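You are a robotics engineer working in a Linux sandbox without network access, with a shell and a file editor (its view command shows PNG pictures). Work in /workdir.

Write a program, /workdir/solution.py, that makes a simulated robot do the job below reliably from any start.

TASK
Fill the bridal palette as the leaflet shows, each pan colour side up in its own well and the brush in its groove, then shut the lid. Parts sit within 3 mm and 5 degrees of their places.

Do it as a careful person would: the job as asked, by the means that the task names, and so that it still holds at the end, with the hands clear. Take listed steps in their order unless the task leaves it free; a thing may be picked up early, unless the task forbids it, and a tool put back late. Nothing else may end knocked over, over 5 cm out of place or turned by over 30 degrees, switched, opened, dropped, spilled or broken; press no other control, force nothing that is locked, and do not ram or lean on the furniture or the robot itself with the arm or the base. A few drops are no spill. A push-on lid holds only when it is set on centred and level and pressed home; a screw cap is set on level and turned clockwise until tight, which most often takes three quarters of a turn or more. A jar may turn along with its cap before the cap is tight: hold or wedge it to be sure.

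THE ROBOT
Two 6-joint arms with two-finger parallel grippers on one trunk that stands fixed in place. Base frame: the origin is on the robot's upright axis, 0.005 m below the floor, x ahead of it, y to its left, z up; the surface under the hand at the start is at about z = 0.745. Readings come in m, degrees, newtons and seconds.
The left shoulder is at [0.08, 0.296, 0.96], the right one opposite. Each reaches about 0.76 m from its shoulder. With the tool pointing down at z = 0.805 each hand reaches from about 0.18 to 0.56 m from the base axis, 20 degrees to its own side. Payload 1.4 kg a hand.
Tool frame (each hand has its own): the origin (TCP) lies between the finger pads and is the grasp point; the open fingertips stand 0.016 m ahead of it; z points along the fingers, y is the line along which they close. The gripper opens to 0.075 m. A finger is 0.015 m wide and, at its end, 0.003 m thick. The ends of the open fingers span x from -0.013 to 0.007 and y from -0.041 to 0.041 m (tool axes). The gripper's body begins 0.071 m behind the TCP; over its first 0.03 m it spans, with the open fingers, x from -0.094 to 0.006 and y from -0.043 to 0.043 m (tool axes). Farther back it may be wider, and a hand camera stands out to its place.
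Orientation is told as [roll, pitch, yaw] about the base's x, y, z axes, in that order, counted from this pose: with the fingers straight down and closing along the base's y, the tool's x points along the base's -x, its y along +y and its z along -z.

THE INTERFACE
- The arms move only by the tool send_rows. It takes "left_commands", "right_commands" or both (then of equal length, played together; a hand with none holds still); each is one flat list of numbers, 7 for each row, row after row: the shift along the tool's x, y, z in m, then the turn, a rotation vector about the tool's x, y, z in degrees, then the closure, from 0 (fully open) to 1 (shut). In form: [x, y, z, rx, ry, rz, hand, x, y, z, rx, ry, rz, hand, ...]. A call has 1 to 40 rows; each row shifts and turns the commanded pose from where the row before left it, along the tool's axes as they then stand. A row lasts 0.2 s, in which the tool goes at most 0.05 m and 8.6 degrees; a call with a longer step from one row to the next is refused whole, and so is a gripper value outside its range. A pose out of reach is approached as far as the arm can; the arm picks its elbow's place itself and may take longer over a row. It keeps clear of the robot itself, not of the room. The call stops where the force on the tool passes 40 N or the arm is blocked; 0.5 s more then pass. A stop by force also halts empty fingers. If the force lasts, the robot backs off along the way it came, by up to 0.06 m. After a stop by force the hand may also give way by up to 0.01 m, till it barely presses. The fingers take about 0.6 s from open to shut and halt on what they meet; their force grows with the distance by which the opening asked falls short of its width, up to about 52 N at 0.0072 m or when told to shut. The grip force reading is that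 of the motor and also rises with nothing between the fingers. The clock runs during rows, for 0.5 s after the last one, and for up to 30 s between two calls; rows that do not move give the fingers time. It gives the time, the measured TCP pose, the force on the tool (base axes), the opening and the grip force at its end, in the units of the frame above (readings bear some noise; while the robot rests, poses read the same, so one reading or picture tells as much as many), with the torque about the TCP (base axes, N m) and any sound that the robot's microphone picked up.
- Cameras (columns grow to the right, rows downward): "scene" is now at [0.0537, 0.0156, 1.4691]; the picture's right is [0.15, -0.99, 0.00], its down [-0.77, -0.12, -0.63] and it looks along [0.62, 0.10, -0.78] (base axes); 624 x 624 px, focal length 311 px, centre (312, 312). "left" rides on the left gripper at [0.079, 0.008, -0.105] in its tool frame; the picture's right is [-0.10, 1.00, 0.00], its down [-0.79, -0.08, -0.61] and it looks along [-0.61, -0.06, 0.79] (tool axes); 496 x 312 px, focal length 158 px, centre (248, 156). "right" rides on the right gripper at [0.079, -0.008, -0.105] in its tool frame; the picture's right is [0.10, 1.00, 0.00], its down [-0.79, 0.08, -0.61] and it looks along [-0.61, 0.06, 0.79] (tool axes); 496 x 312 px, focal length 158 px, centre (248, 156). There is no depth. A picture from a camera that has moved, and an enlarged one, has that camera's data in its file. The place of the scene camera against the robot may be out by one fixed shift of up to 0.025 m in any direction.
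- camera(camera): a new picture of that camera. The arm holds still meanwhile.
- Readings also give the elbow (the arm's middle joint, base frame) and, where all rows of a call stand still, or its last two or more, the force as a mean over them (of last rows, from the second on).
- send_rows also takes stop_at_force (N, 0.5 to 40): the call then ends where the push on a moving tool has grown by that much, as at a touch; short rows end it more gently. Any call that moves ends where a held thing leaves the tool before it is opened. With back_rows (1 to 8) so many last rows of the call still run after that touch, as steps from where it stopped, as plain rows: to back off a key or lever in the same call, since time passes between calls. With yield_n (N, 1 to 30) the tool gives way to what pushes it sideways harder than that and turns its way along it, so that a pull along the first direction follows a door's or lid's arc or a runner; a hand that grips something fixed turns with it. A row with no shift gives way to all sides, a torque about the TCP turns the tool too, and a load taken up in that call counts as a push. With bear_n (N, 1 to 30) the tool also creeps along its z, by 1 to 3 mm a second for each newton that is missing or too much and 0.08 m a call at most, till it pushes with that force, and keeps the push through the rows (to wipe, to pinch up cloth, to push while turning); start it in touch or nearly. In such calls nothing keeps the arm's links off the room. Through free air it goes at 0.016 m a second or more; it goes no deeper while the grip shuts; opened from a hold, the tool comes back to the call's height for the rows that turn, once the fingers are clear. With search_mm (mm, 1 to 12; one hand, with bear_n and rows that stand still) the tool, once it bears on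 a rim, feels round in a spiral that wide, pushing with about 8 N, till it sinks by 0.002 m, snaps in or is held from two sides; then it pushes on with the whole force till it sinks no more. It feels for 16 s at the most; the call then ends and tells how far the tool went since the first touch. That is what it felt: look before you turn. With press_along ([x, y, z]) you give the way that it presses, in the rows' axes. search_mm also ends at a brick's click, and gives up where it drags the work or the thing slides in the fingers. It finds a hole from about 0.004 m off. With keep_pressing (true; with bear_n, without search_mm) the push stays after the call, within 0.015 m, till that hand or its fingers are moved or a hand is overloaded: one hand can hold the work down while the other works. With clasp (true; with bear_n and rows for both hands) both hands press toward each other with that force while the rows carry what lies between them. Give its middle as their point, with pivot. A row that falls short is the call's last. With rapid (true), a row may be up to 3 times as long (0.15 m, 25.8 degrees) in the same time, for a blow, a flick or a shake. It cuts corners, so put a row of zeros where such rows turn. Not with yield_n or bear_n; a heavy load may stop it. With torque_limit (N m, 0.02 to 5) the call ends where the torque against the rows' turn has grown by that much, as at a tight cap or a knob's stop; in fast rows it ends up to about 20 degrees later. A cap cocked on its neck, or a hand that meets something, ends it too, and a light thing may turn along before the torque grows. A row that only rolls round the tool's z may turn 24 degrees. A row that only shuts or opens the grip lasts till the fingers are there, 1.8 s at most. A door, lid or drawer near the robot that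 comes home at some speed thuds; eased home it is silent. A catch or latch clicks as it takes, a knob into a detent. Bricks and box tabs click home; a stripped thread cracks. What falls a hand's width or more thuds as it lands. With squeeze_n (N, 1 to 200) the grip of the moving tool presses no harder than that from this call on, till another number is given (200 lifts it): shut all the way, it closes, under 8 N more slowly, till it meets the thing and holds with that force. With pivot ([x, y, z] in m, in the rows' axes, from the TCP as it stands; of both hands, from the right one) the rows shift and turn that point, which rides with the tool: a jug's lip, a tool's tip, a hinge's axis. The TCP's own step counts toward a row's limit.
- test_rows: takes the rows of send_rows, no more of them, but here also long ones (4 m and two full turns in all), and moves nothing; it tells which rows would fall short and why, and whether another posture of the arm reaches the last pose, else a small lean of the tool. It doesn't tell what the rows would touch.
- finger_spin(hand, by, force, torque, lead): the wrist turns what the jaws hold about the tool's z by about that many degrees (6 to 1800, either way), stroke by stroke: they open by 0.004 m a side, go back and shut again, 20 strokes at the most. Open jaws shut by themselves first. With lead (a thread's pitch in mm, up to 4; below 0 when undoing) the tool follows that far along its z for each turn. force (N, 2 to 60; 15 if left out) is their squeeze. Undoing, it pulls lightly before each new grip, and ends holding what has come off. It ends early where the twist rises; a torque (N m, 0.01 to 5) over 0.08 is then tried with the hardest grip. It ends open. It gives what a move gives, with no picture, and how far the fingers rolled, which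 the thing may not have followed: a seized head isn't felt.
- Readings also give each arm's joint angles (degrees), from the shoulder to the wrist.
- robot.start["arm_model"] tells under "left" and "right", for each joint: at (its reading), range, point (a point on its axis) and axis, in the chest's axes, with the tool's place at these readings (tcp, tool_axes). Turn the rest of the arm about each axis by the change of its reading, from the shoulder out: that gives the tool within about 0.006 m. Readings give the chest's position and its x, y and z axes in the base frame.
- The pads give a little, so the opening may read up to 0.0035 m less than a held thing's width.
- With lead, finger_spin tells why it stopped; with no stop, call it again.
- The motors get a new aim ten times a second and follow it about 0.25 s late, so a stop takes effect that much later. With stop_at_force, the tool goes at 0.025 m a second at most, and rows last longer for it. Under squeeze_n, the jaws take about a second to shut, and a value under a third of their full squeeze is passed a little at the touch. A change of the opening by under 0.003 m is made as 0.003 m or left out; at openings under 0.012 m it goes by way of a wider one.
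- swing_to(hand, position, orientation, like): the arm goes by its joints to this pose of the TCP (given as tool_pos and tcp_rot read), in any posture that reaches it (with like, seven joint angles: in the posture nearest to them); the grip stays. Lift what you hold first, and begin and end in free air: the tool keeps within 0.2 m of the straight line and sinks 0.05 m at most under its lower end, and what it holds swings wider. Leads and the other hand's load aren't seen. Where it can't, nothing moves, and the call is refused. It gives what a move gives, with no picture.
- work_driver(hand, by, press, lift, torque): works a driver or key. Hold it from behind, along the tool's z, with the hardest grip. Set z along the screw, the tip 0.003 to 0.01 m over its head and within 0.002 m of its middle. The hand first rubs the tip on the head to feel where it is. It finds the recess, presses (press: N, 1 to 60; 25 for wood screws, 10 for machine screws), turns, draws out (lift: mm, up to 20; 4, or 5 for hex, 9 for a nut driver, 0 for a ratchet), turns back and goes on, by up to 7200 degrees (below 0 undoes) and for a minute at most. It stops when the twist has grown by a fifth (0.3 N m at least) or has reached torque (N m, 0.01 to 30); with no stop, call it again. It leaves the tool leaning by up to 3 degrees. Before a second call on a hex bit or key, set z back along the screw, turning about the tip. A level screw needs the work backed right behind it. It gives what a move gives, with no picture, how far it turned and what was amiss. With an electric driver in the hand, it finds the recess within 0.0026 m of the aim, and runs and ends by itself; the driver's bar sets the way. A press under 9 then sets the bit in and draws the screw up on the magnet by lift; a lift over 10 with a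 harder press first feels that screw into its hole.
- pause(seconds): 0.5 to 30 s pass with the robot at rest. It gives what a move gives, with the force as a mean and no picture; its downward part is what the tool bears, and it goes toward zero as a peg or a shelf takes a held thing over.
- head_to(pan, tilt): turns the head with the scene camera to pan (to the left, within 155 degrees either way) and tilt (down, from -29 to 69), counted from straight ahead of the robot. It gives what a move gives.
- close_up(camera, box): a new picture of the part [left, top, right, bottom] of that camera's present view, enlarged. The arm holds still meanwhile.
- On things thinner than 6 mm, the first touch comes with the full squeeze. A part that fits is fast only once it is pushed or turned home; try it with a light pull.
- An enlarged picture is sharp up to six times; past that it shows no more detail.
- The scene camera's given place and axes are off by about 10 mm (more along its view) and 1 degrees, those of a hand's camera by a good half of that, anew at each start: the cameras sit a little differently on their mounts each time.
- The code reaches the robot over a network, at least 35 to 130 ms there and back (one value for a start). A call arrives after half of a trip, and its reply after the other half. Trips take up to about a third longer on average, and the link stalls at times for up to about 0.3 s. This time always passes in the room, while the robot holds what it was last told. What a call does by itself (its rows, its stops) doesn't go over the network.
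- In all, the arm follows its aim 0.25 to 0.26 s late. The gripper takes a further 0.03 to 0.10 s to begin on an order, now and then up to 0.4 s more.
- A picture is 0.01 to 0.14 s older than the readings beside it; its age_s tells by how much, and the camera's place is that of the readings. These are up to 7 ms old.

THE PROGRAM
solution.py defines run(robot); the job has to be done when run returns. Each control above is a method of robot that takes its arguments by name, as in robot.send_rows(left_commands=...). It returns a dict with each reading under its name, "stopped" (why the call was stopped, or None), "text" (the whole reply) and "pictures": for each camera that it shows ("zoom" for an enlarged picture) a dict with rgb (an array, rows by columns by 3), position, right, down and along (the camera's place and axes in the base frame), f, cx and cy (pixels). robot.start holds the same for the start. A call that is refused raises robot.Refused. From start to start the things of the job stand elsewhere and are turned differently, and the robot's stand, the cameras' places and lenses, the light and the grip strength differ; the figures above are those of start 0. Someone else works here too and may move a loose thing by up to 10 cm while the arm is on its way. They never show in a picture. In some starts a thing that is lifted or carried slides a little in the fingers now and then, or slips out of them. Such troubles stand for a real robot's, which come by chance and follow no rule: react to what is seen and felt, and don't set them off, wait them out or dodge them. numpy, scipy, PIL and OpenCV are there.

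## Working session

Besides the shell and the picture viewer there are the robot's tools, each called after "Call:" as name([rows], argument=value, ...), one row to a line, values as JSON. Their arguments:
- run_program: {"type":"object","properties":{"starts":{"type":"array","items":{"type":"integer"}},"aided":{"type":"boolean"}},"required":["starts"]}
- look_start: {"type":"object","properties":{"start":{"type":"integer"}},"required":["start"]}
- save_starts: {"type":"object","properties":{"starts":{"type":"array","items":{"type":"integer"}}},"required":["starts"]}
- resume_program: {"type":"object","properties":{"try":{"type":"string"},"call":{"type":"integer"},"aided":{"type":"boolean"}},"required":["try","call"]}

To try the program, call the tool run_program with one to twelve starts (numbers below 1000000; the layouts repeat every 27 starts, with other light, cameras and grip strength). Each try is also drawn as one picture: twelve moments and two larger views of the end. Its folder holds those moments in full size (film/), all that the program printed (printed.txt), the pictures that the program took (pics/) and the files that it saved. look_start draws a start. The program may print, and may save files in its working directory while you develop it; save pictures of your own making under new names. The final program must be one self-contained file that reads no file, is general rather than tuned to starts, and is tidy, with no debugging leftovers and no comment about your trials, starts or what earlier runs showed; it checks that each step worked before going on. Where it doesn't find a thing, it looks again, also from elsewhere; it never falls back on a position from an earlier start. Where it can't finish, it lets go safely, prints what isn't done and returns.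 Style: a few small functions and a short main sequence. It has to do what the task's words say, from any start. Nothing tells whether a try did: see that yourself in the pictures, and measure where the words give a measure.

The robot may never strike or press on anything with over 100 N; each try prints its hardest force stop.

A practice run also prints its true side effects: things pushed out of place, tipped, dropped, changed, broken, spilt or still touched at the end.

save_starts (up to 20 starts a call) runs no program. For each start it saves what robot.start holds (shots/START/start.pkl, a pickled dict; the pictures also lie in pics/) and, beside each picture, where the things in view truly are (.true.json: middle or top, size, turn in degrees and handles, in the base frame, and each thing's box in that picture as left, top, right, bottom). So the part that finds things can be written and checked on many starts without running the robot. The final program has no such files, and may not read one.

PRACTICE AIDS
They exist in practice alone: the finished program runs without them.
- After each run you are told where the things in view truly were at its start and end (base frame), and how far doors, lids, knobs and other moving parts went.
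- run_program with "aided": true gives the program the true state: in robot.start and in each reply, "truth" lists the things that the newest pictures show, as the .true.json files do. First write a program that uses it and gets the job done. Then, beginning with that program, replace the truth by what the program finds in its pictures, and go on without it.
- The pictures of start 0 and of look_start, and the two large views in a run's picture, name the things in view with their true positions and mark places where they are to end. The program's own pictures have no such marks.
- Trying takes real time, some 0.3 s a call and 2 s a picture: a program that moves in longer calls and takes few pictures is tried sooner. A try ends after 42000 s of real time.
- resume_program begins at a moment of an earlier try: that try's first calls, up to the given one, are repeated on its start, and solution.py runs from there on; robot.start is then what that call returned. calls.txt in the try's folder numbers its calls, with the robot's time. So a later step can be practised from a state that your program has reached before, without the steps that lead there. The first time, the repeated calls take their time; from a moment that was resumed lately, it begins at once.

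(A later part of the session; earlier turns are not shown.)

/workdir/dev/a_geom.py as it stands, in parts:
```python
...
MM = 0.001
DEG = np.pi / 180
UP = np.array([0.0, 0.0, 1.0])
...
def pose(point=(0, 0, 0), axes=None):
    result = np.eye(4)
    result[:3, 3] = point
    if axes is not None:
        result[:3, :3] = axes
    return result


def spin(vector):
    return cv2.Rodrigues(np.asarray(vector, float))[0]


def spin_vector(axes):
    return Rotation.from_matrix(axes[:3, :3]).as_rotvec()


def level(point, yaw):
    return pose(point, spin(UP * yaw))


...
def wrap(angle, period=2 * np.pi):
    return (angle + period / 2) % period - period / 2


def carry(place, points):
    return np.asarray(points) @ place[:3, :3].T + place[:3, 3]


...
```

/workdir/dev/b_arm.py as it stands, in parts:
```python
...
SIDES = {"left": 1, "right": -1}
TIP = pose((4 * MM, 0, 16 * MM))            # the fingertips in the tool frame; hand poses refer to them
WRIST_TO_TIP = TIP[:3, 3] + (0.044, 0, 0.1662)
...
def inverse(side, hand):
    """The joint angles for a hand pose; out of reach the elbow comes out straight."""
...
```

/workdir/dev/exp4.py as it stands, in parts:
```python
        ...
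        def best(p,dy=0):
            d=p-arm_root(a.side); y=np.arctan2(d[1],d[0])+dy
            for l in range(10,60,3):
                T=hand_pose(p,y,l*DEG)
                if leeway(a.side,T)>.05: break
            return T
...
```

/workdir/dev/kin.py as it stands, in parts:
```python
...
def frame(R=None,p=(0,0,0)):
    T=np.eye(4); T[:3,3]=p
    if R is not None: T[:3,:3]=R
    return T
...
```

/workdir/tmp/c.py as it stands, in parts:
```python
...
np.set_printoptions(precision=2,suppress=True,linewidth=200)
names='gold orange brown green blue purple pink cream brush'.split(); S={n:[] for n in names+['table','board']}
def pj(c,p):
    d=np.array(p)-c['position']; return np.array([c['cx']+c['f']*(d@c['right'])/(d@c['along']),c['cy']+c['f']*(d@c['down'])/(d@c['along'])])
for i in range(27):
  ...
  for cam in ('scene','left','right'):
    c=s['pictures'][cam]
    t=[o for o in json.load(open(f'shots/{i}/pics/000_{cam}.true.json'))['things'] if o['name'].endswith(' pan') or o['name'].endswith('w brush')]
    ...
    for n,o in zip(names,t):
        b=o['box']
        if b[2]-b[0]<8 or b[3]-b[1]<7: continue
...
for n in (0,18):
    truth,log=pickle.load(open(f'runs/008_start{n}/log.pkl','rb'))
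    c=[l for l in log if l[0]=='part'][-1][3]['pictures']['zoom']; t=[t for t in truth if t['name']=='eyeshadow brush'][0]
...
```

View /workdir/tmp/a.png

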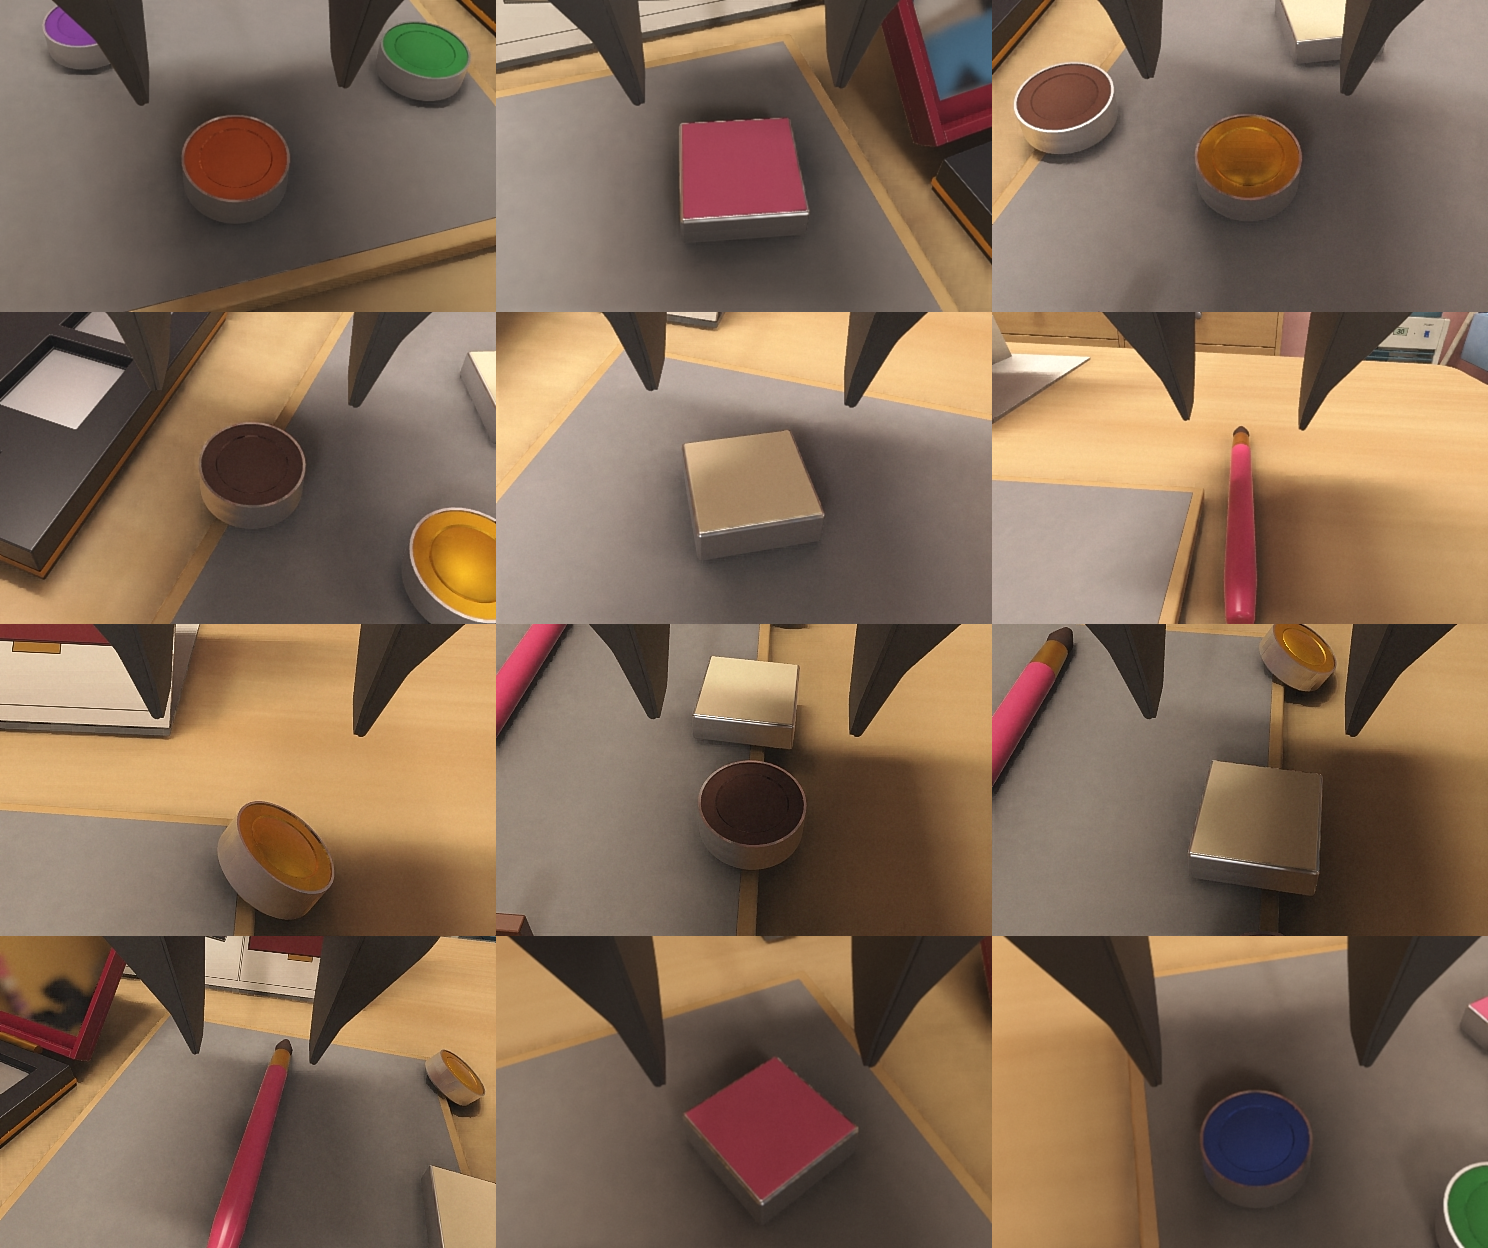

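```bash
cd /workdir; rm tmp/a.png; sed -i "s/b=o\['box'\]/b=o.get('box',[0,0,0,0])/" tmp/c.py; python3 tmp/c.py
```

```text
gold 61 [31.33 34.35 37.61 40.98 44.05] [0.53 0.63 0.71 0.81 0.87] [0.49 0.59 0.73 0.87 1.  ]
orange 70 [17.53 18.59 19.28 21.49 22.57] [0.69 0.75 0.78 0.8  0.81] [0.69 0.77 0.85 0.92 0.96]
brown 58 [14.15 15.36 16.46 18.02 20.13] [0.4  0.48 0.51 0.54 0.56] [0.31 0.34 0.4  0.45 0.51]
green 71 [103.34 112.26 116.13 120.   122.34] [0.4  0.46 0.51 0.53 0.54] [0.4  0.45 0.5  0.57 0.63]
blue 67 [228.14 229.   230.45 232.16 235.19] [0.39 0.49 0.55 0.58 0.6 ] [0.44 0.5  0.55 0.62 0.71]
purple 72 [283.32 289.53 293.85 298.01 303.63] [0.4  0.5  0.52 0.54 0.54] [0.41 0.44 0.49 0.56 0.63]
pink 66 [342.9  345.   348.42 350.32 351.87] [0.42 0.46 0.52 0.55 0.58] [0.71 0.79 0.87 0.96 0.99]
cream 61 [22.5  32.57 36.67 40.87 46.91] [0.2  0.27 0.32 0.35 0.39] [0.62 0.77 0.86 0.94 1.  ]
brush 60 [ 11.91 349.2  351.88 354.99 357.97] [0.48 0.54 0.57 0.61 0.65] [0.55 0.64 0.73 0.8  0.87]
table 27 [29.58 31.13 32.62 33.63 34.47] [0.43 0.45 0.48 0.51 0.52] [0.65 0.69 0.74 0.78 0.83]
```

View /workdir/tmp/a.png

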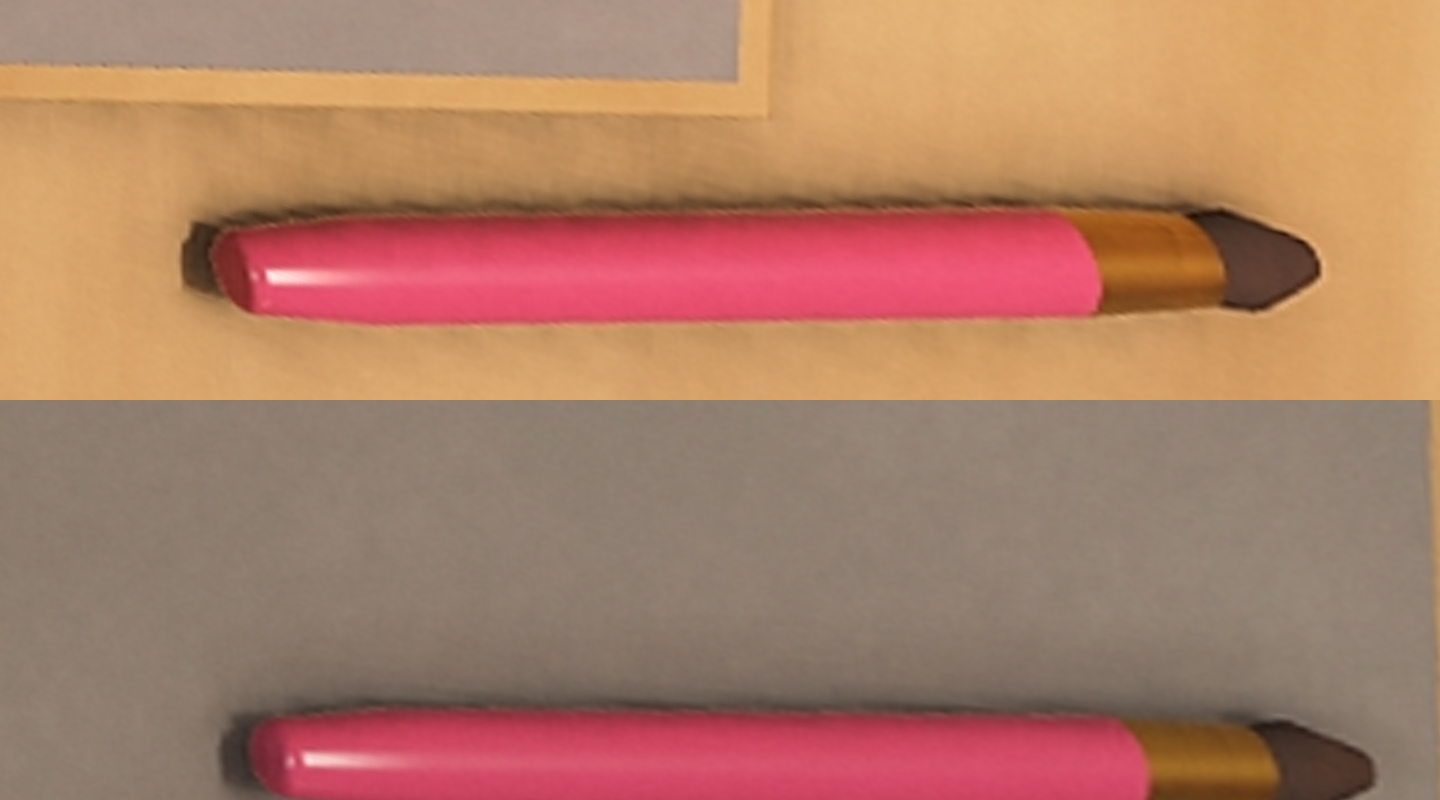

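```bash
cd /workdir
sed -i 's/TIP = pose((4 \* MM, 0, 16 \* MM)) /TIP = pose((6 * MM, 0, 16 * MM)) /' dev/b_arm.py
cat > dev/c_vision.py <<'E'

# ---------------------------------------------------------------- the things

# The leaflet: the parts in the order of its steps, and their places in mm from the middle of the palette's top,
# with x toward the square wells and y toward the hinge. The brush's bristles point along x.
LEAFLET = {"brown": (12, 38), "orange": (-30, 38), "gold": (-72, 38),
           "purple": (12, -4), "blue": (-30, -4), "green": (-72, -4),
           "cream": (66, -6), "pink": (66, 38), "brush": (0, -48)}
SQUARES = ("cream", "pink")
# Hue and its spread in degrees, least and most saturation.
COLOURS = {"brown": (14, 10, 0.25, 0.66), "orange": (18, 7, 0.68, 1), "gold": (39, 12, 0.66, 1),
           "purple": (293, 22, 0.3, 1), "blue": (230, 20, 0.3, 1), "green": (118, 30, 0.3, 1),
           "cream": (39, 13, 0.14, 0.52), "pink": (346, 13, 0.3, 0.85), "brush": (348, 13, 0.42, 1),
           "wood": (31, 8, 0.36, 0.85)}
PALETTE = np.array([98, 66, 16]) * MM        # half length, half width, height
HINGE, LID_LENGTH, LID_THICKNESS, LID_OPEN = 68.5 * MM, 134 * MM, 11 * MM, 135 * DEG
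WELL_DEPTH, PART_HEIGHT, BOARD_HEIGHT = 6 * MM, 12 * MM, 8 * MM
HANDLE = np.array([[-66, -57, -46, 10, 36], [4.5, 5.5, 6, 6, 5.8]]) * MM       # the brush's radius along its length


def half_width(name):
    return (6 if name == "brush" else 18 if name in SQUARES else 16) * MM


def stand(name):
    """How high a part's origin (a pan's top, the brush's axis) lies over what it rests on."""
    return PART_HEIGHT / 2 if name == "brush" else PART_HEIGHT


def seat(name):
    return pose((*np.array(LEAFLET[name]) * MM, stand(name) - WELL_DEPTH))


def circle(radius, count=48):
    """Points of an outline and the way it runs there, anticlockwise."""
    angles = (np.arange(count) + 0.5) * 2 * np.pi / count
    outward = np.c_[np.cos(angles), np.sin(angles), 0 * angles]
    return radius * outward, np.cross(UP, outward)


def rectangle(half_x, half_y, count=48):
    outward = np.repeat([[1.0, 0, 0], [0, 1, 0], [-1, 0, 0], [0, -1, 0]], count // 4, axis=0)
    along = np.cross(UP, outward)
    return (outward + along * np.tile(np.linspace(-0.88, 0.88, count // 4), 4)[:, None]) * (half_x, half_y, 0), along


def pan_ring(name, margin, count=48):
    half = half_width(name) + margin
    return rectangle(half, half, count) if name in SQUARES else circle(half, count)


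def handle_outline(eye):
    """The border of the brush's coloured handle as seen from the eye."""
    toward = np.array([0, *eye[1:]]) / norm(eye[1:])
    across = np.cross(toward, (1, 0, 0))
    lengths, arc = np.linspace(-63, 33, 28), np.linspace(-1, 1, 9)
    grazing = np.arccos(6 * MM / norm(eye[1:]))
    runs = [(lengths, -grazing + 0 * lengths), (lengths[::-1], grazing + 0 * lengths), (36 + 0 * arc, arc),
            (-66 + 0 * arc, np.pi + arc if eye[0] < HANDLE[0, 0] else -arc)]
    lines = [np.outer(x * MM, (1, 0, 0)) + np.interp(x * MM, *HANDLE)[:, None]
             * (np.outer(np.cos(angle), toward) + np.outer(np.sin(angle), across)) for x, angle in runs]
    along = np.vstack([np.diff(line, axis=0) for line in lines])
    return np.vstack([(line[1:] + line[:-1]) / 2 for line in lines]), along / norm(along, axis=1)[:, None]


def part_model(name):
    """A model tells for an eye in its own frame the edges in view: (points, directions, tone on their left)."""
    if name == "brush":
        return lambda eye: [(*handle_outline(eye), name)]
    return lambda eye: [(*pan_ring(name, -0.7 * MM, 96), name)]


def floor_outline(name, eye):
    """The border of what shows of an empty well's bright floor."""
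    middle = seat(name)[:3, 3] * (1, 1, 0)
    order = np.inf if name in SQUARES else 2
    rim, floor = (0.8 * MM, 0.0), (-0.6 * MM, -WELL_DEPTH)
    edges = []
    for (margin, height), (other_margin, other_height) in ((rim, floor), (floor, rim)):
        points, along = pan_ring(name, margin, 40)
        points = points + middle + UP * height
        through = eye + (points - eye) * (other_height - eye[2]) / (height - eye[2])
        shown = norm((through - middle)[:, :2], order, axis=1) < half_width(name) + other_margin - 0.3 * MM
        edges.append((points[shown], along[shown], "bright"))
    return edges


def palette_model(filled):
    """The palette with the parts that are in it, given with their poses in its frame."""
    def model(eye):
        points, along = rectangle(*PALETTE[:2], 120)
        facing = np.sum(np.cross(along, UP) * (eye - points), axis=1) > 0
        points[facing, 2] = -11 * MM
        clear = along[:, 0] > -0.5
        edges = [(points[clear], -along[clear], "bright")]
        for name in list(LEAFLET)[:-1]:
            if name in filled:
                points, along = pan_ring(name, -0.7 * MM, 32)
                edges.append((carry(filled[name], points), along @ filled[name][:3, :3].T, name))
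            else:
                edges += floor_outline(name, eye)
        return edges
    return model


# ---------------------------------------------------------------- seeing

def camera_pose(picture):
    axes = np.column_stack([picture[key] for key in ("right", "down", "along")])
    return pose(picture["position"], Rotation.from_matrix(axes).as_matrix())


class View:
    """A picture with its camera's pose."""

    def __init__(self, picture, place):
        self.rgb = cv2.GaussianBlur(np.float32(picture["rgb"]) / 255, (0, 0), 0.7)
        self.place, self.focus = place, picture["f"]
        self.centre = np.array([picture["cx"], picture["cy"]]) - 0.5
        self.free = np.zeros(self.rgb.shape[:2], np.float32)
        self.free[3:-3, 3:-3] = 1

    def project(self, points):
        local = carry(inv(self.place), points)
        return self.centre + self.focus * local[..., :2] / np.maximum(local[..., 2:], 0.01)

    def eye(self, place):
        return carry(inv(place), self.place[:3, 3])

    def cover(self, points):
        """Rules out the part of the picture that a convex body hides."""
        hull = cv2.convexHull(np.int32(np.round(self.project(points))))
        cv2.fillConvexPoly(self.free, hull, 0)


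def sample(image, pixels):
    grid = np.float32(pixels).reshape(-1, pixels.shape[-2], 2)
    return cv2.remap(image, grid, None, cv2.INTER_LINEAR).reshape(pixels.shape[:-1] + image.shape[2:])


def likeness(rgb, tone):
    """From 0 to 1, how well colours match one of COLOURS."""
    hsv = cv2.cvtColor(np.float32(rgb).reshape(1, -1, 3), cv2.COLOR_RGB2HSV).reshape(rgb.shape)
    hue, spread, least, most = COLOURS[tone]
    return (np.clip((spread - np.abs(wrap(hsv[..., 0] - hue, 360))) / 4 + 0.5, 0, 1)
            * np.clip(np.minimum(hsv[..., 1] - least, most + 0.04 - hsv[..., 1]) / 0.08 + 0.5, 0, 1))


def edge_strength(inner, outer, tone):
    """How clearly the colours on the two sides of a line tell an edge of that tone."""
    scale = np.maximum(norm(inner, axis=-1), norm(outer, axis=-1)) + 0.05
    if tone == "bright":
        return np.maximum((inner - outer).sum(-1), 0) / 1.7 / scale
    return likeness(inner, tone) * (1 - 0.5 * likeness(outer, tone)) * norm(inner - outer, axis=-1) / scale


def edges_in_view(view, model, place):
    """The model's edges at that pose: their points, the outward normals in the picture, and their tones."""
    for points, along, tone in model(view.eye(place)):
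        if len(points):
            run = view.project(carry(place, points + along * 1e-4)) - view.project(carry(place, points))
            yield carry(place, points), run[:, ::-1] * (-1, 1) / (norm(run, axis=1)[:, None] + 1e-12), tone


def seek(view, model, place, span, depths=(0,)):
    """Shifts the model across the line of sight to where its edges show best."""
    sight = place[:3, 3] - view.place[:3, 3]
    across = np.cross(sight, view.place[:3, 1])
    axes = np.array([axis / norm(axis) for axis in (across, np.cross(sight, across), sight)])
    steps = np.linspace(-span, span, 25)
    shifts = np.array(list(itertools.product(steps, steps, depths))) @ axes
    reach = max(2.0, 0.09 * span * view.focus / norm(sight))
    score = np.zeros(len(shifts))
    for points, normals, tone in edges_in_view(view, model, place):
        pixels, normals = view.project(points[::2] + shifts[:, None]), normals[::2] * reach
        strength = edge_strength(sample(view.rgb, pixels - normals), sample(view.rgb, pixels + normals), tone)
        score += (np.minimum(strength, 0.5 if tone == "bright" else 0.15) * sample(view.free, pixels)).sum(axis=1)
    return pose(shifts[np.argmax(score)]) @ place


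def edge_offsets(view, pixels, normals, tone, reach):
    """How far along each normal the true edge lies, in pixels; NaN where none shows."""
    steps = np.arange(-reach - 3, reach + 3.1, 0.5)
    lines = pixels[:, None] + normals[:, None] * steps[:, None]
    beside = normals[:, None, ::-1] * (1, -1)
    colours = sum(sample(view.rgb, lines + beside * side) for side in (-1.5, 0, 1.5)) / 3
    change = (colours[:, 2:] - colours[:, :-2])[:, 4:-4]
    inner, outer = colours[:, :-10], colours[:, 10:]
    if tone == "bright":
        steep = np.maximum(-change.sum(-1), 0) / 1.7
        fitting = edge_strength(inner, outer, tone) / (norm(outer, axis=-1) + 0.05)
    else:
        steep = norm(change, axis=-1)
        fitting = likeness(inner, tone)
        if reach < 4:
            fitting = fitting * np.exp(-(norm(inner - inner[:, :1], axis=-1) / (0.15 * norm(inner[:, :1], axis=-1) + 0.01)) ** 2)
    rows = np.arange(len(pixels))
    peak = np.argmax(steep * fitting, axis=1)
    shown = (fitting[rows, peak] > 0.25) & (steep[rows, peak] > 0.012)
    for _ in range(3):
        peak = np.clip(peak, 1, steep.shape[1] - 2)
        before, at, after = (steep[rows, peak + k] for k in (-1, 0, 1))
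        offsets = steps[peak + 5] + 0.25 * (after - before) / np.maximum(2 * at - before - after, 1e-6)
        peak = peak + np.argmax([before, at, after], axis=0) - 1
    shown &= (at >= before) & (at >= after) & (sample(view.free, pixels) > 0.5)
    return np.where(shown, offsets, np.nan)


def fit(view, model, start, doubt, reaches=(12, 8, 5, 3, 3, 3)):
    """Fits a model's pose to the picture's edges. Doubt is how far off (m, rad) the start may be.

    Returns the pose and the share of the edges in view that were found where it puts them.
    """
    place, firmness = start, np.repeat(1 / np.array(doubt), 3)
    for reach in reaches:
        groups = list(edges_in_view(view, model, place))
        points, normals = (np.vstack([group[k] for group in groups]) for k in (0, 1))
        offsets = np.concatenate([edge_offsets(view, view.project(p), n, tone, reach) for p, n, tone in groups])
        in_view = np.sum(sample(view.free, view.project(points)) > 0.5)
        found = np.isfinite(offsets)
        if found.sum() < 12:
            return start, 0.0
        points, normals, offsets = points[found], normals[found], offsets[found]
        pull = np.sum((view.project(points + np.eye(3)[:, None] * 1e-5) - view.project(points)) * normals, -1).T / 1e-5
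        slopes = np.c_[pull, np.cross(points - place[:3, 3], pull)]
        back = np.r_[start[:3, 3] - place[:3, 3], spin_vector(start @ inv(place))]
        step = np.zeros(6)
        for width in reach * np.array([1, 0.6, 0.4, 0.3, 0.25]):
            weights = 1 / (1 + ((offsets - slopes @ step) / width) ** 2) ** 2 / (reach / 4) ** 2
            step = np.linalg.solve(slopes.T * weights @ slopes + np.diag(firmness ** 2),
                                   slopes.T * weights @ offsets + firmness ** 2 * back)
        place = pose(place[:3, 3] + step[:3], spin(step[3:]) @ place[:3, :3])
    return place, np.sum(np.abs(offsets - slopes @ step) < 1) / max(in_view, 40)


def fingertips(view, expected):
    """The picture's two dark fingertips that lie nearest to the expected pixels."""
    light = view.rgb.max(axis=2)
    tips = []
    for column, row in np.int32(expected):
        left, top = max(0, column - 60), max(0, row - 60)
        patch = light[top:row + 110, left:column + 60]
        dark = np.uint8(patch < (np.percentile(patch[-30:], 10) + np.median(patch[:30])) / 2)
        dark = cv2.morphologyEx(dark, cv2.MORPH_OPEN, np.ones((3, 3)))
        labels = cv2.connectedComponents(dark)[1]
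        rows, columns = np.nonzero(labels == np.bincount(labels[-1], dark[-1]).argmax())
        tips.append((left + columns[rows < rows.min() + 5].mean(), top + rows.min()))
    return np.array(tips)

E
cat > dev/util.py <<'E'
import pickle,json,glob,sys,time
np.set_printoptions(precision=2,suppress=True,linewidth=200)
def overlay(view,model,place,txt='',scale=1,start=None):
    im=np.uint8(255*np.clip(view.rgb*(.6+.4*view.free[...,None]),0,1)**.8)[:,:,::-1].copy()
    if scale!=1: im=cv2.resize(im,None,fx=scale,fy=scale,interpolation=cv2.INTER_CUBIC)
    for p,n,tone in edges_in_view(view,model,place):
        px=view.project(p); o=edge_offsets(view,px,n,tone,3)
        for a,d in zip(px,o):
            if np.abs(a).max()<3000: cv2.circle(im,tuple(np.int32(np.round(((a+.5)*scale-.5)*16))),14,(0,255,0) if abs(d)<1 else (0,0,255) if np.isfinite(d) else (255,128,0),-1,cv2.LINE_AA,4)
    cv2.putText(im,txt,(4,14),0,.5,(0,255,255),1); return im
def grid(ims,cols,out='tmp/a.png',W=1500):
    H=max(i.shape[0] for i in ims);w=max(i.shape[1] for i in ims); g=np.zeros((-(-len(ims)//cols)*H,cols*w,3),np.uint8)
    for k,i in enumerate(ims): r,c=divmod(k,cols); g[r*H:r*H+i.shape[0],c*w:c*w+i.shape[1]]=i
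    if g.shape[1]>W: g=cv2.resize(g,None,fx=W/g.shape[1],fy=W/g.shape[1],interpolation=cv2.INTER_AREA)
    cv2.imwrite(out,g)
def diff(a,b): return np.r_[(a[:3,3]-b[:3,3])*1000,spin_vector(a@inv(b))/DEG]
E
cat > tmp/t1.py <<'E'
for f in ('a_geom','b_arm','c_vision','util'): exec(open(f'dev/{f}.py').read())
ims=[]
names='gold orange brown green blue purple pink cream brush'.split()
for n in (0,18):
    truth,log=pickle.load(open(f'runs/008_start{n}/log.pkl','rb'))
    pal=truth[0]; P=level(np.array(pal['centre'])+[0,0,.008],pal['yaw']*DEG); mount={}
    for l in log:
        c=l[3]['pictures']['zoom']; cam=camera_pose(c)
        if l[0]=='palette':
            v=View(c,cam); m=palette_model({}); t=time.time(); X,q=fit(v,m,seek(v,m,P,.035,(-.03,0,.03)),(.05,.1)); print('scene',diff(X,P),q,time.time()-t); 
        if l[1]=='scene': continue
        read=l[4]@pose((.002,0,0))
        if l[0]=='fingers':
            M=inv(read)@cam; v=View(c,M); pts=np.array([[0,s*(l[5]/2+.0012),0] for s in (-1,1)]); px=fingertips(v,v.project(pts))
            rays=np.c_[(px-v.centre)/v.focus,[1,1]]@M[:3,:3].T; rays/=norm(rays,axis=1)[:,None]
            A=[np.eye(3)-np.outer(r,r) for r in rays]; e=np.linalg.solve(sum(A),sum(a@p for a,p in zip(A,pts)))
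            print(l[1],'mount',(e-M[:3,3])*1000,[a@(e-p)*1000 for a,p in zip(A,pts)][0]); mount[l[1]]=pose(e,M[:3,:3])
        if l[0] in('pal','small'):
            v=View(c,read@mount[l[1]]); m=palette_model({}); X,q=fit(v,m,seek(v,m,P,.02,(-.01,0,.01)),(.05,.2),(16,12,8,5,3,3,3))
            true=P@inv(X)@read; print(l[0],l[1],diff(true,read),round(q,2),inverse(l[1],true)/DEG-inverse(l[1],read)/DEG)
            if l[0]=='pal' and n==0: ims.append(overlay(v,m,X))
        if l[0]=='hpart':
            t=l[2]; nm=names[truth.index(t)-1]; G=level(np.array(t['centre'])+UP*(stand(nm)-.006),t['yaw']*DEG)
            v=View(c,read@mount[l[1]]); m=part_model(nm); X,q=fit(v,m,seek(v,m,G,.015,(-.01,0,.01)),(.02,.3))
            print(nm,diff(X,G),round(q,2)); 
            if nm in('cream','brown','brush'): ims.append(overlay(v,m,X))
grid(ims[1:3]+ims[8:9]+ims[10:],3)
E
rm -f tmp/a.png; python3 tmp/t1.py
```

```text
left mount [-14.37   2.15  12.35] [7.26 1.91 4.17]
right mount [7.54 1.82 0.83] [0.09 0.   0.06]
scene [-7.66 -1.66 12.69 -0.5   0.56  0.23] 0.8873994638069705 0.09170722961425781
pal left [-20.04   8.82   9.43  -2.4    0.81   2.64] 1.0 [ 0.78 -7.9  12.12 -4.74  2.12 -2.27]
pal left [-22.53  -4.66   9.76  -2.46   0.58   2.44] 0.89 [-0.77 -5.18  6.62 -1.8   1.91 -3.58]
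pal left [-12.42  19.58   7.47  -1.84   0.79   2.81] 0.82 [ 1.76 -7.89 13.08 -5.8   1.75 -1.36]
pal left [-21.93   8.25   8.97  -1.87   1.14   2.49] 0.88 [ 0.16 -5.71  7.63 -2.17  1.74 -2.68]
pal left [-21.58   7.23   9.66  -2.04   0.72   2.37] 0.91 [ 0.37 -7.19 11.13 -4.38  1.73 -2.35]
small left [-20.88   8.39   8.94  -2.     0.8    2.59] 0.92 [ 0.53 -6.99 10.89 -4.23  1.72 -2.41]
small left [-21.06   8.18   8.71  -2.15   0.92   2.63] 0.93 [ 0.57 -6.94 10.86 -4.21  1.89 -2.47]
small left [-20.93   8.45   8.73  -1.94   0.82   2.59] 0.92 [ 0.52 -6.93 10.84 -4.18  1.67 -2.43]
small left [-20.81   8.23   9.22  -1.95   0.86   2.6 ] 0.91 [ 0.52 -6.88 10.63 -4.    1.72 -2.41]
small left [-20.48   8.33   9.83  -2.12   0.79   2.65] 0.92 [ 0.6  -7.06 10.86 -4.22  1.84 -2.41]
small left [-20.36   8.15   9.87  -2.05   0.67   2.59] 0.89 [ 0.55 -7.1  10.99 -4.36  1.75 -2.35]
small left [-21.24   7.99   8.75  -1.97   0.85   2.57] 0.93 [ 0.47 -6.95 10.88 -4.21  1.72 -2.44]
orange [ 20.26   1.84 -12.08   2.69   0.81   0.  ] 1.0
green [ 20.34  -2.94 -11.71   2.47   0.43  -0.  ] 1.0
blue [ 19.22   2.04 -12.17   2.53   1.12  -0.  ] 1.0
purple [ 19.68   2.64 -12.16   2.45   1.11  -0.  ] 1.0
pink [ 20.11  -2.62 -10.57   2.52   1.17  -2.78] 0.94
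pal right [-1.06 -2.7   2.28  0.02 -0.03  1.57] 0.94 [-0.21 -1.16  1.67 -0.55 -0.67 -1.65]
pal right [ 0.49 -3.7   1.68 -0.44 -0.45  1.4 ] 0.96 [-0.12 -1.02  1.58 -0.3   0.16 -1.66]
pal right [-3.63  0.11  1.57  0.42  0.21  1.71] 0.9 [ 0.14 -1.21  1.98 -0.96 -0.68 -1.49]
pal right [-0.79 -2.83  0.4   0.02 -0.14  1.14] 0.78 [-0.09 -0.91  1.61 -0.81 -0.13 -1.23]
pal right [-2.56 -1.62  1.6   0.08 -0.18  1.99] 0.81 [ 0.02 -1.7   2.97 -1.45 -0.61 -1.88]
small right [-1.19 -3.06  0.8   0.04 -0.07  1.79] 0.82 [-0.2  -1.42  2.59 -1.25 -0.64 -1.89]
small right [-1.73 -2.79  0.9   0.05  0.08  1.68] 0.8 [-0.18 -1.35  2.43 -1.06 -0.72 -1.72]
small right [-1.31 -2.91  0.67  0.01 -0.1   1.74] 0.8 [-0.16 -1.44  2.66 -1.32 -0.56 -1.82]
small right [-1.38 -2.52  1.03  0.11 -0.01  1.79] 0.81 [-0.18 -1.39  2.48 -1.19 -0.73 -1.84]
small right [-1.26 -2.39  1.62  0.19 -0.11  1.8 ] 0.81 [-0.17 -1.56  2.69 -1.34 -0.71 -1.84]
small right [-1.21 -2.42  1.43  0.17 -0.1   1.79] 0.79 [-0.17 -1.48  2.59 -1.29 -0.69 -1.84]
small right [-2.34 -2.79  0.97 -0.39  0.11  1.57] 0.84 [-0.02 -0.95  1.58 -0.29 -0.32 -1.58]
gold [ 0.77  2.09 -3.76 -0.45  0.86  0.  ] 0.92
brown [ 1.65  0.74 -3.3  -0.78  0.54 -0.  ] 1.0
cream [ 1.43 -0.96 -4.56 -0.35  0.34 -1.41] 1.0
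brush [ 4.12  1.73 -6.11 -7.8  -1.87 -1.59] 0.87
left mount [-10.1    4.85   0.99] [-0.3   0.   -0.16]
right mount [3.08 2.9  0.04] [0.15 0.   0.1 ]
scene [ -2.49 -12.18  17.62  -1.09   0.24  -0.72] 0.8906666666666667 0.0915381908416748
pal left [ 0.88  6.59  1.54  1.27  0.4  -1.73] 0.96 [ 0.35  1.04 -2.43  2.35 -0.3   2.24]
pal left [-2.46  2.63  1.41  1.34  0.99 -2.24] 0.85 [-0.22  0.91 -2.01  2.39 -0.47  2.12]
pal left [ 3.35  8.14  0.66  1.03 -0.08 -1.64] 0.84 [ 0.59  0.25 -0.66  1.2  -0.43  2.37]
pal left [-0.9   4.26  2.11  1.56  0.47 -2.06] 0.81 [-0.13  0.47 -1.3   2.09 -0.68  2.07]
pal left [-1.    4.55  1.57  1.53  0.19 -2.11] 0.83 [-0.1   0.52 -1.4   1.81 -0.75  2.22]
small left [-1.28  4.63  0.46  1.47  0.29 -2.04] 0.82 [-0.07  0.46 -1.02  1.52 -0.66  2.17]
small left [-1.19  4.95  0.24  1.45  0.28 -1.95] 0.83 [-0.03  0.42 -0.9   1.45 -0.64  2.13]
small left [-0.77  5.33  0.4   1.66  0.21 -2.  ] 0.83 [-0.04  0.59 -1.27  1.68 -0.84  2.2 ]
small left [-0.57  5.14  0.78  1.55  0.29 -2.03] 0.82 [-0.02  0.79 -1.73  1.96 -0.76  2.2 ]
small left [-0.51  5.42  1.64  1.47  0.13 -1.94] 0.82 [ 0.01  0.33 -1.04  1.58 -0.75  2.16]
small left [ 0.06  5.82  1.5   1.47  0.2  -1.84] 0.79 [ 0.09  0.63 -1.59  1.88 -0.75  2.12]
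small left [-0.65  6.1  -0.28  1.62  0.3  -1.92] 0.85 [ 0.06  0.63 -1.2   1.66 -0.77  2.21]
orange [ 2.74  0.53 -4.27 -0.29  0.    0.  ] 0.97
green [ 2.67 -1.08 -4.61 -0.58 -0.18 -0.  ] 1.0
blue [ 3.26  0.73 -4.53 -0.34 -0.28 -0.  ] 1.0
purple [10.66 12.83 16.49  0.    0.   -0.  ] 0.0
pink [ 3.84 -4.46 -2.01 -0.59 -0.72  1.54] 0.85
pal right [-3.82  8.25  5.84  1.86 -2.78 -1.25] 0.97 [ 1.12 -4.86  8.68 -7.14  1.21  2.04]
pal right [-1.04  8.09  2.48  1.94 -2.7  -1.01] 0.97 [ 0.88 -5.05 10.19 -8.79  1.04  1.64]
pal right [-2.54 11.82  0.9   1.87 -2.98 -0.6 ] 0.88 [ 1.28 -4.47  8.44 -7.33  0.46  1.83]
pal right [-4.26  8.48  2.85  1.8  -2.63 -1.24] 0.84 [ 1.15 -4.53  8.07 -6.68  0.93  2.25]
pal right [-5.49  9.52  4.98  1.54 -2.63 -0.97] 0.91 [ 1.34 -4.65  8.55 -6.91  1.23  1.98]
small right [-5.17  9.3   4.87  1.52 -2.67 -1.07] 0.9 [ 1.32 -4.62  8.51 -6.93  1.29  2.04]
small right [-4.95  8.17  5.13  1.64 -2.56 -1.12] 0.9 [ 1.16 -4.7   8.64 -6.94  1.13  1.99]
small right [-4.3   8.1   4.71  1.67 -2.45 -1.17] 0.89 [ 1.08 -4.45  8.2  -6.66  1.01  2.01]
small right [-4.4   8.03  4.55  1.63 -2.52 -1.21] 0.9 [ 1.11 -4.54  8.42 -6.82  1.11  2.04]
small right [-4.41  8.01  4.74  1.62 -2.54 -1.18] 0.88 [ 1.11 -4.62  8.53 -6.9   1.09  2.02]
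small right [-4.28  8.12  4.95  1.68 -2.61 -1.18] 0.88 [ 1.1  -4.72  8.7  -7.05  1.08  2.02]
small right [-4.38  7.76  4.52  1.55 -2.48 -1.23] 0.92 [ 1.1  -4.44  8.22 -6.67  1.18  2.02]
gold [ 20.16  -7.02 -26.93  23.48   0.42  -0.07] 0.6
brown [-0.3  -1.53 -5.91  0.11  4.23  0.  ] 1.0
cream [-4.51 -4.41 -2.86 -0.35  4.39  0.83] 0.94
brush [-8.22 -8.81  1.21  0.67  0.26  0.3 ] 0.8
```

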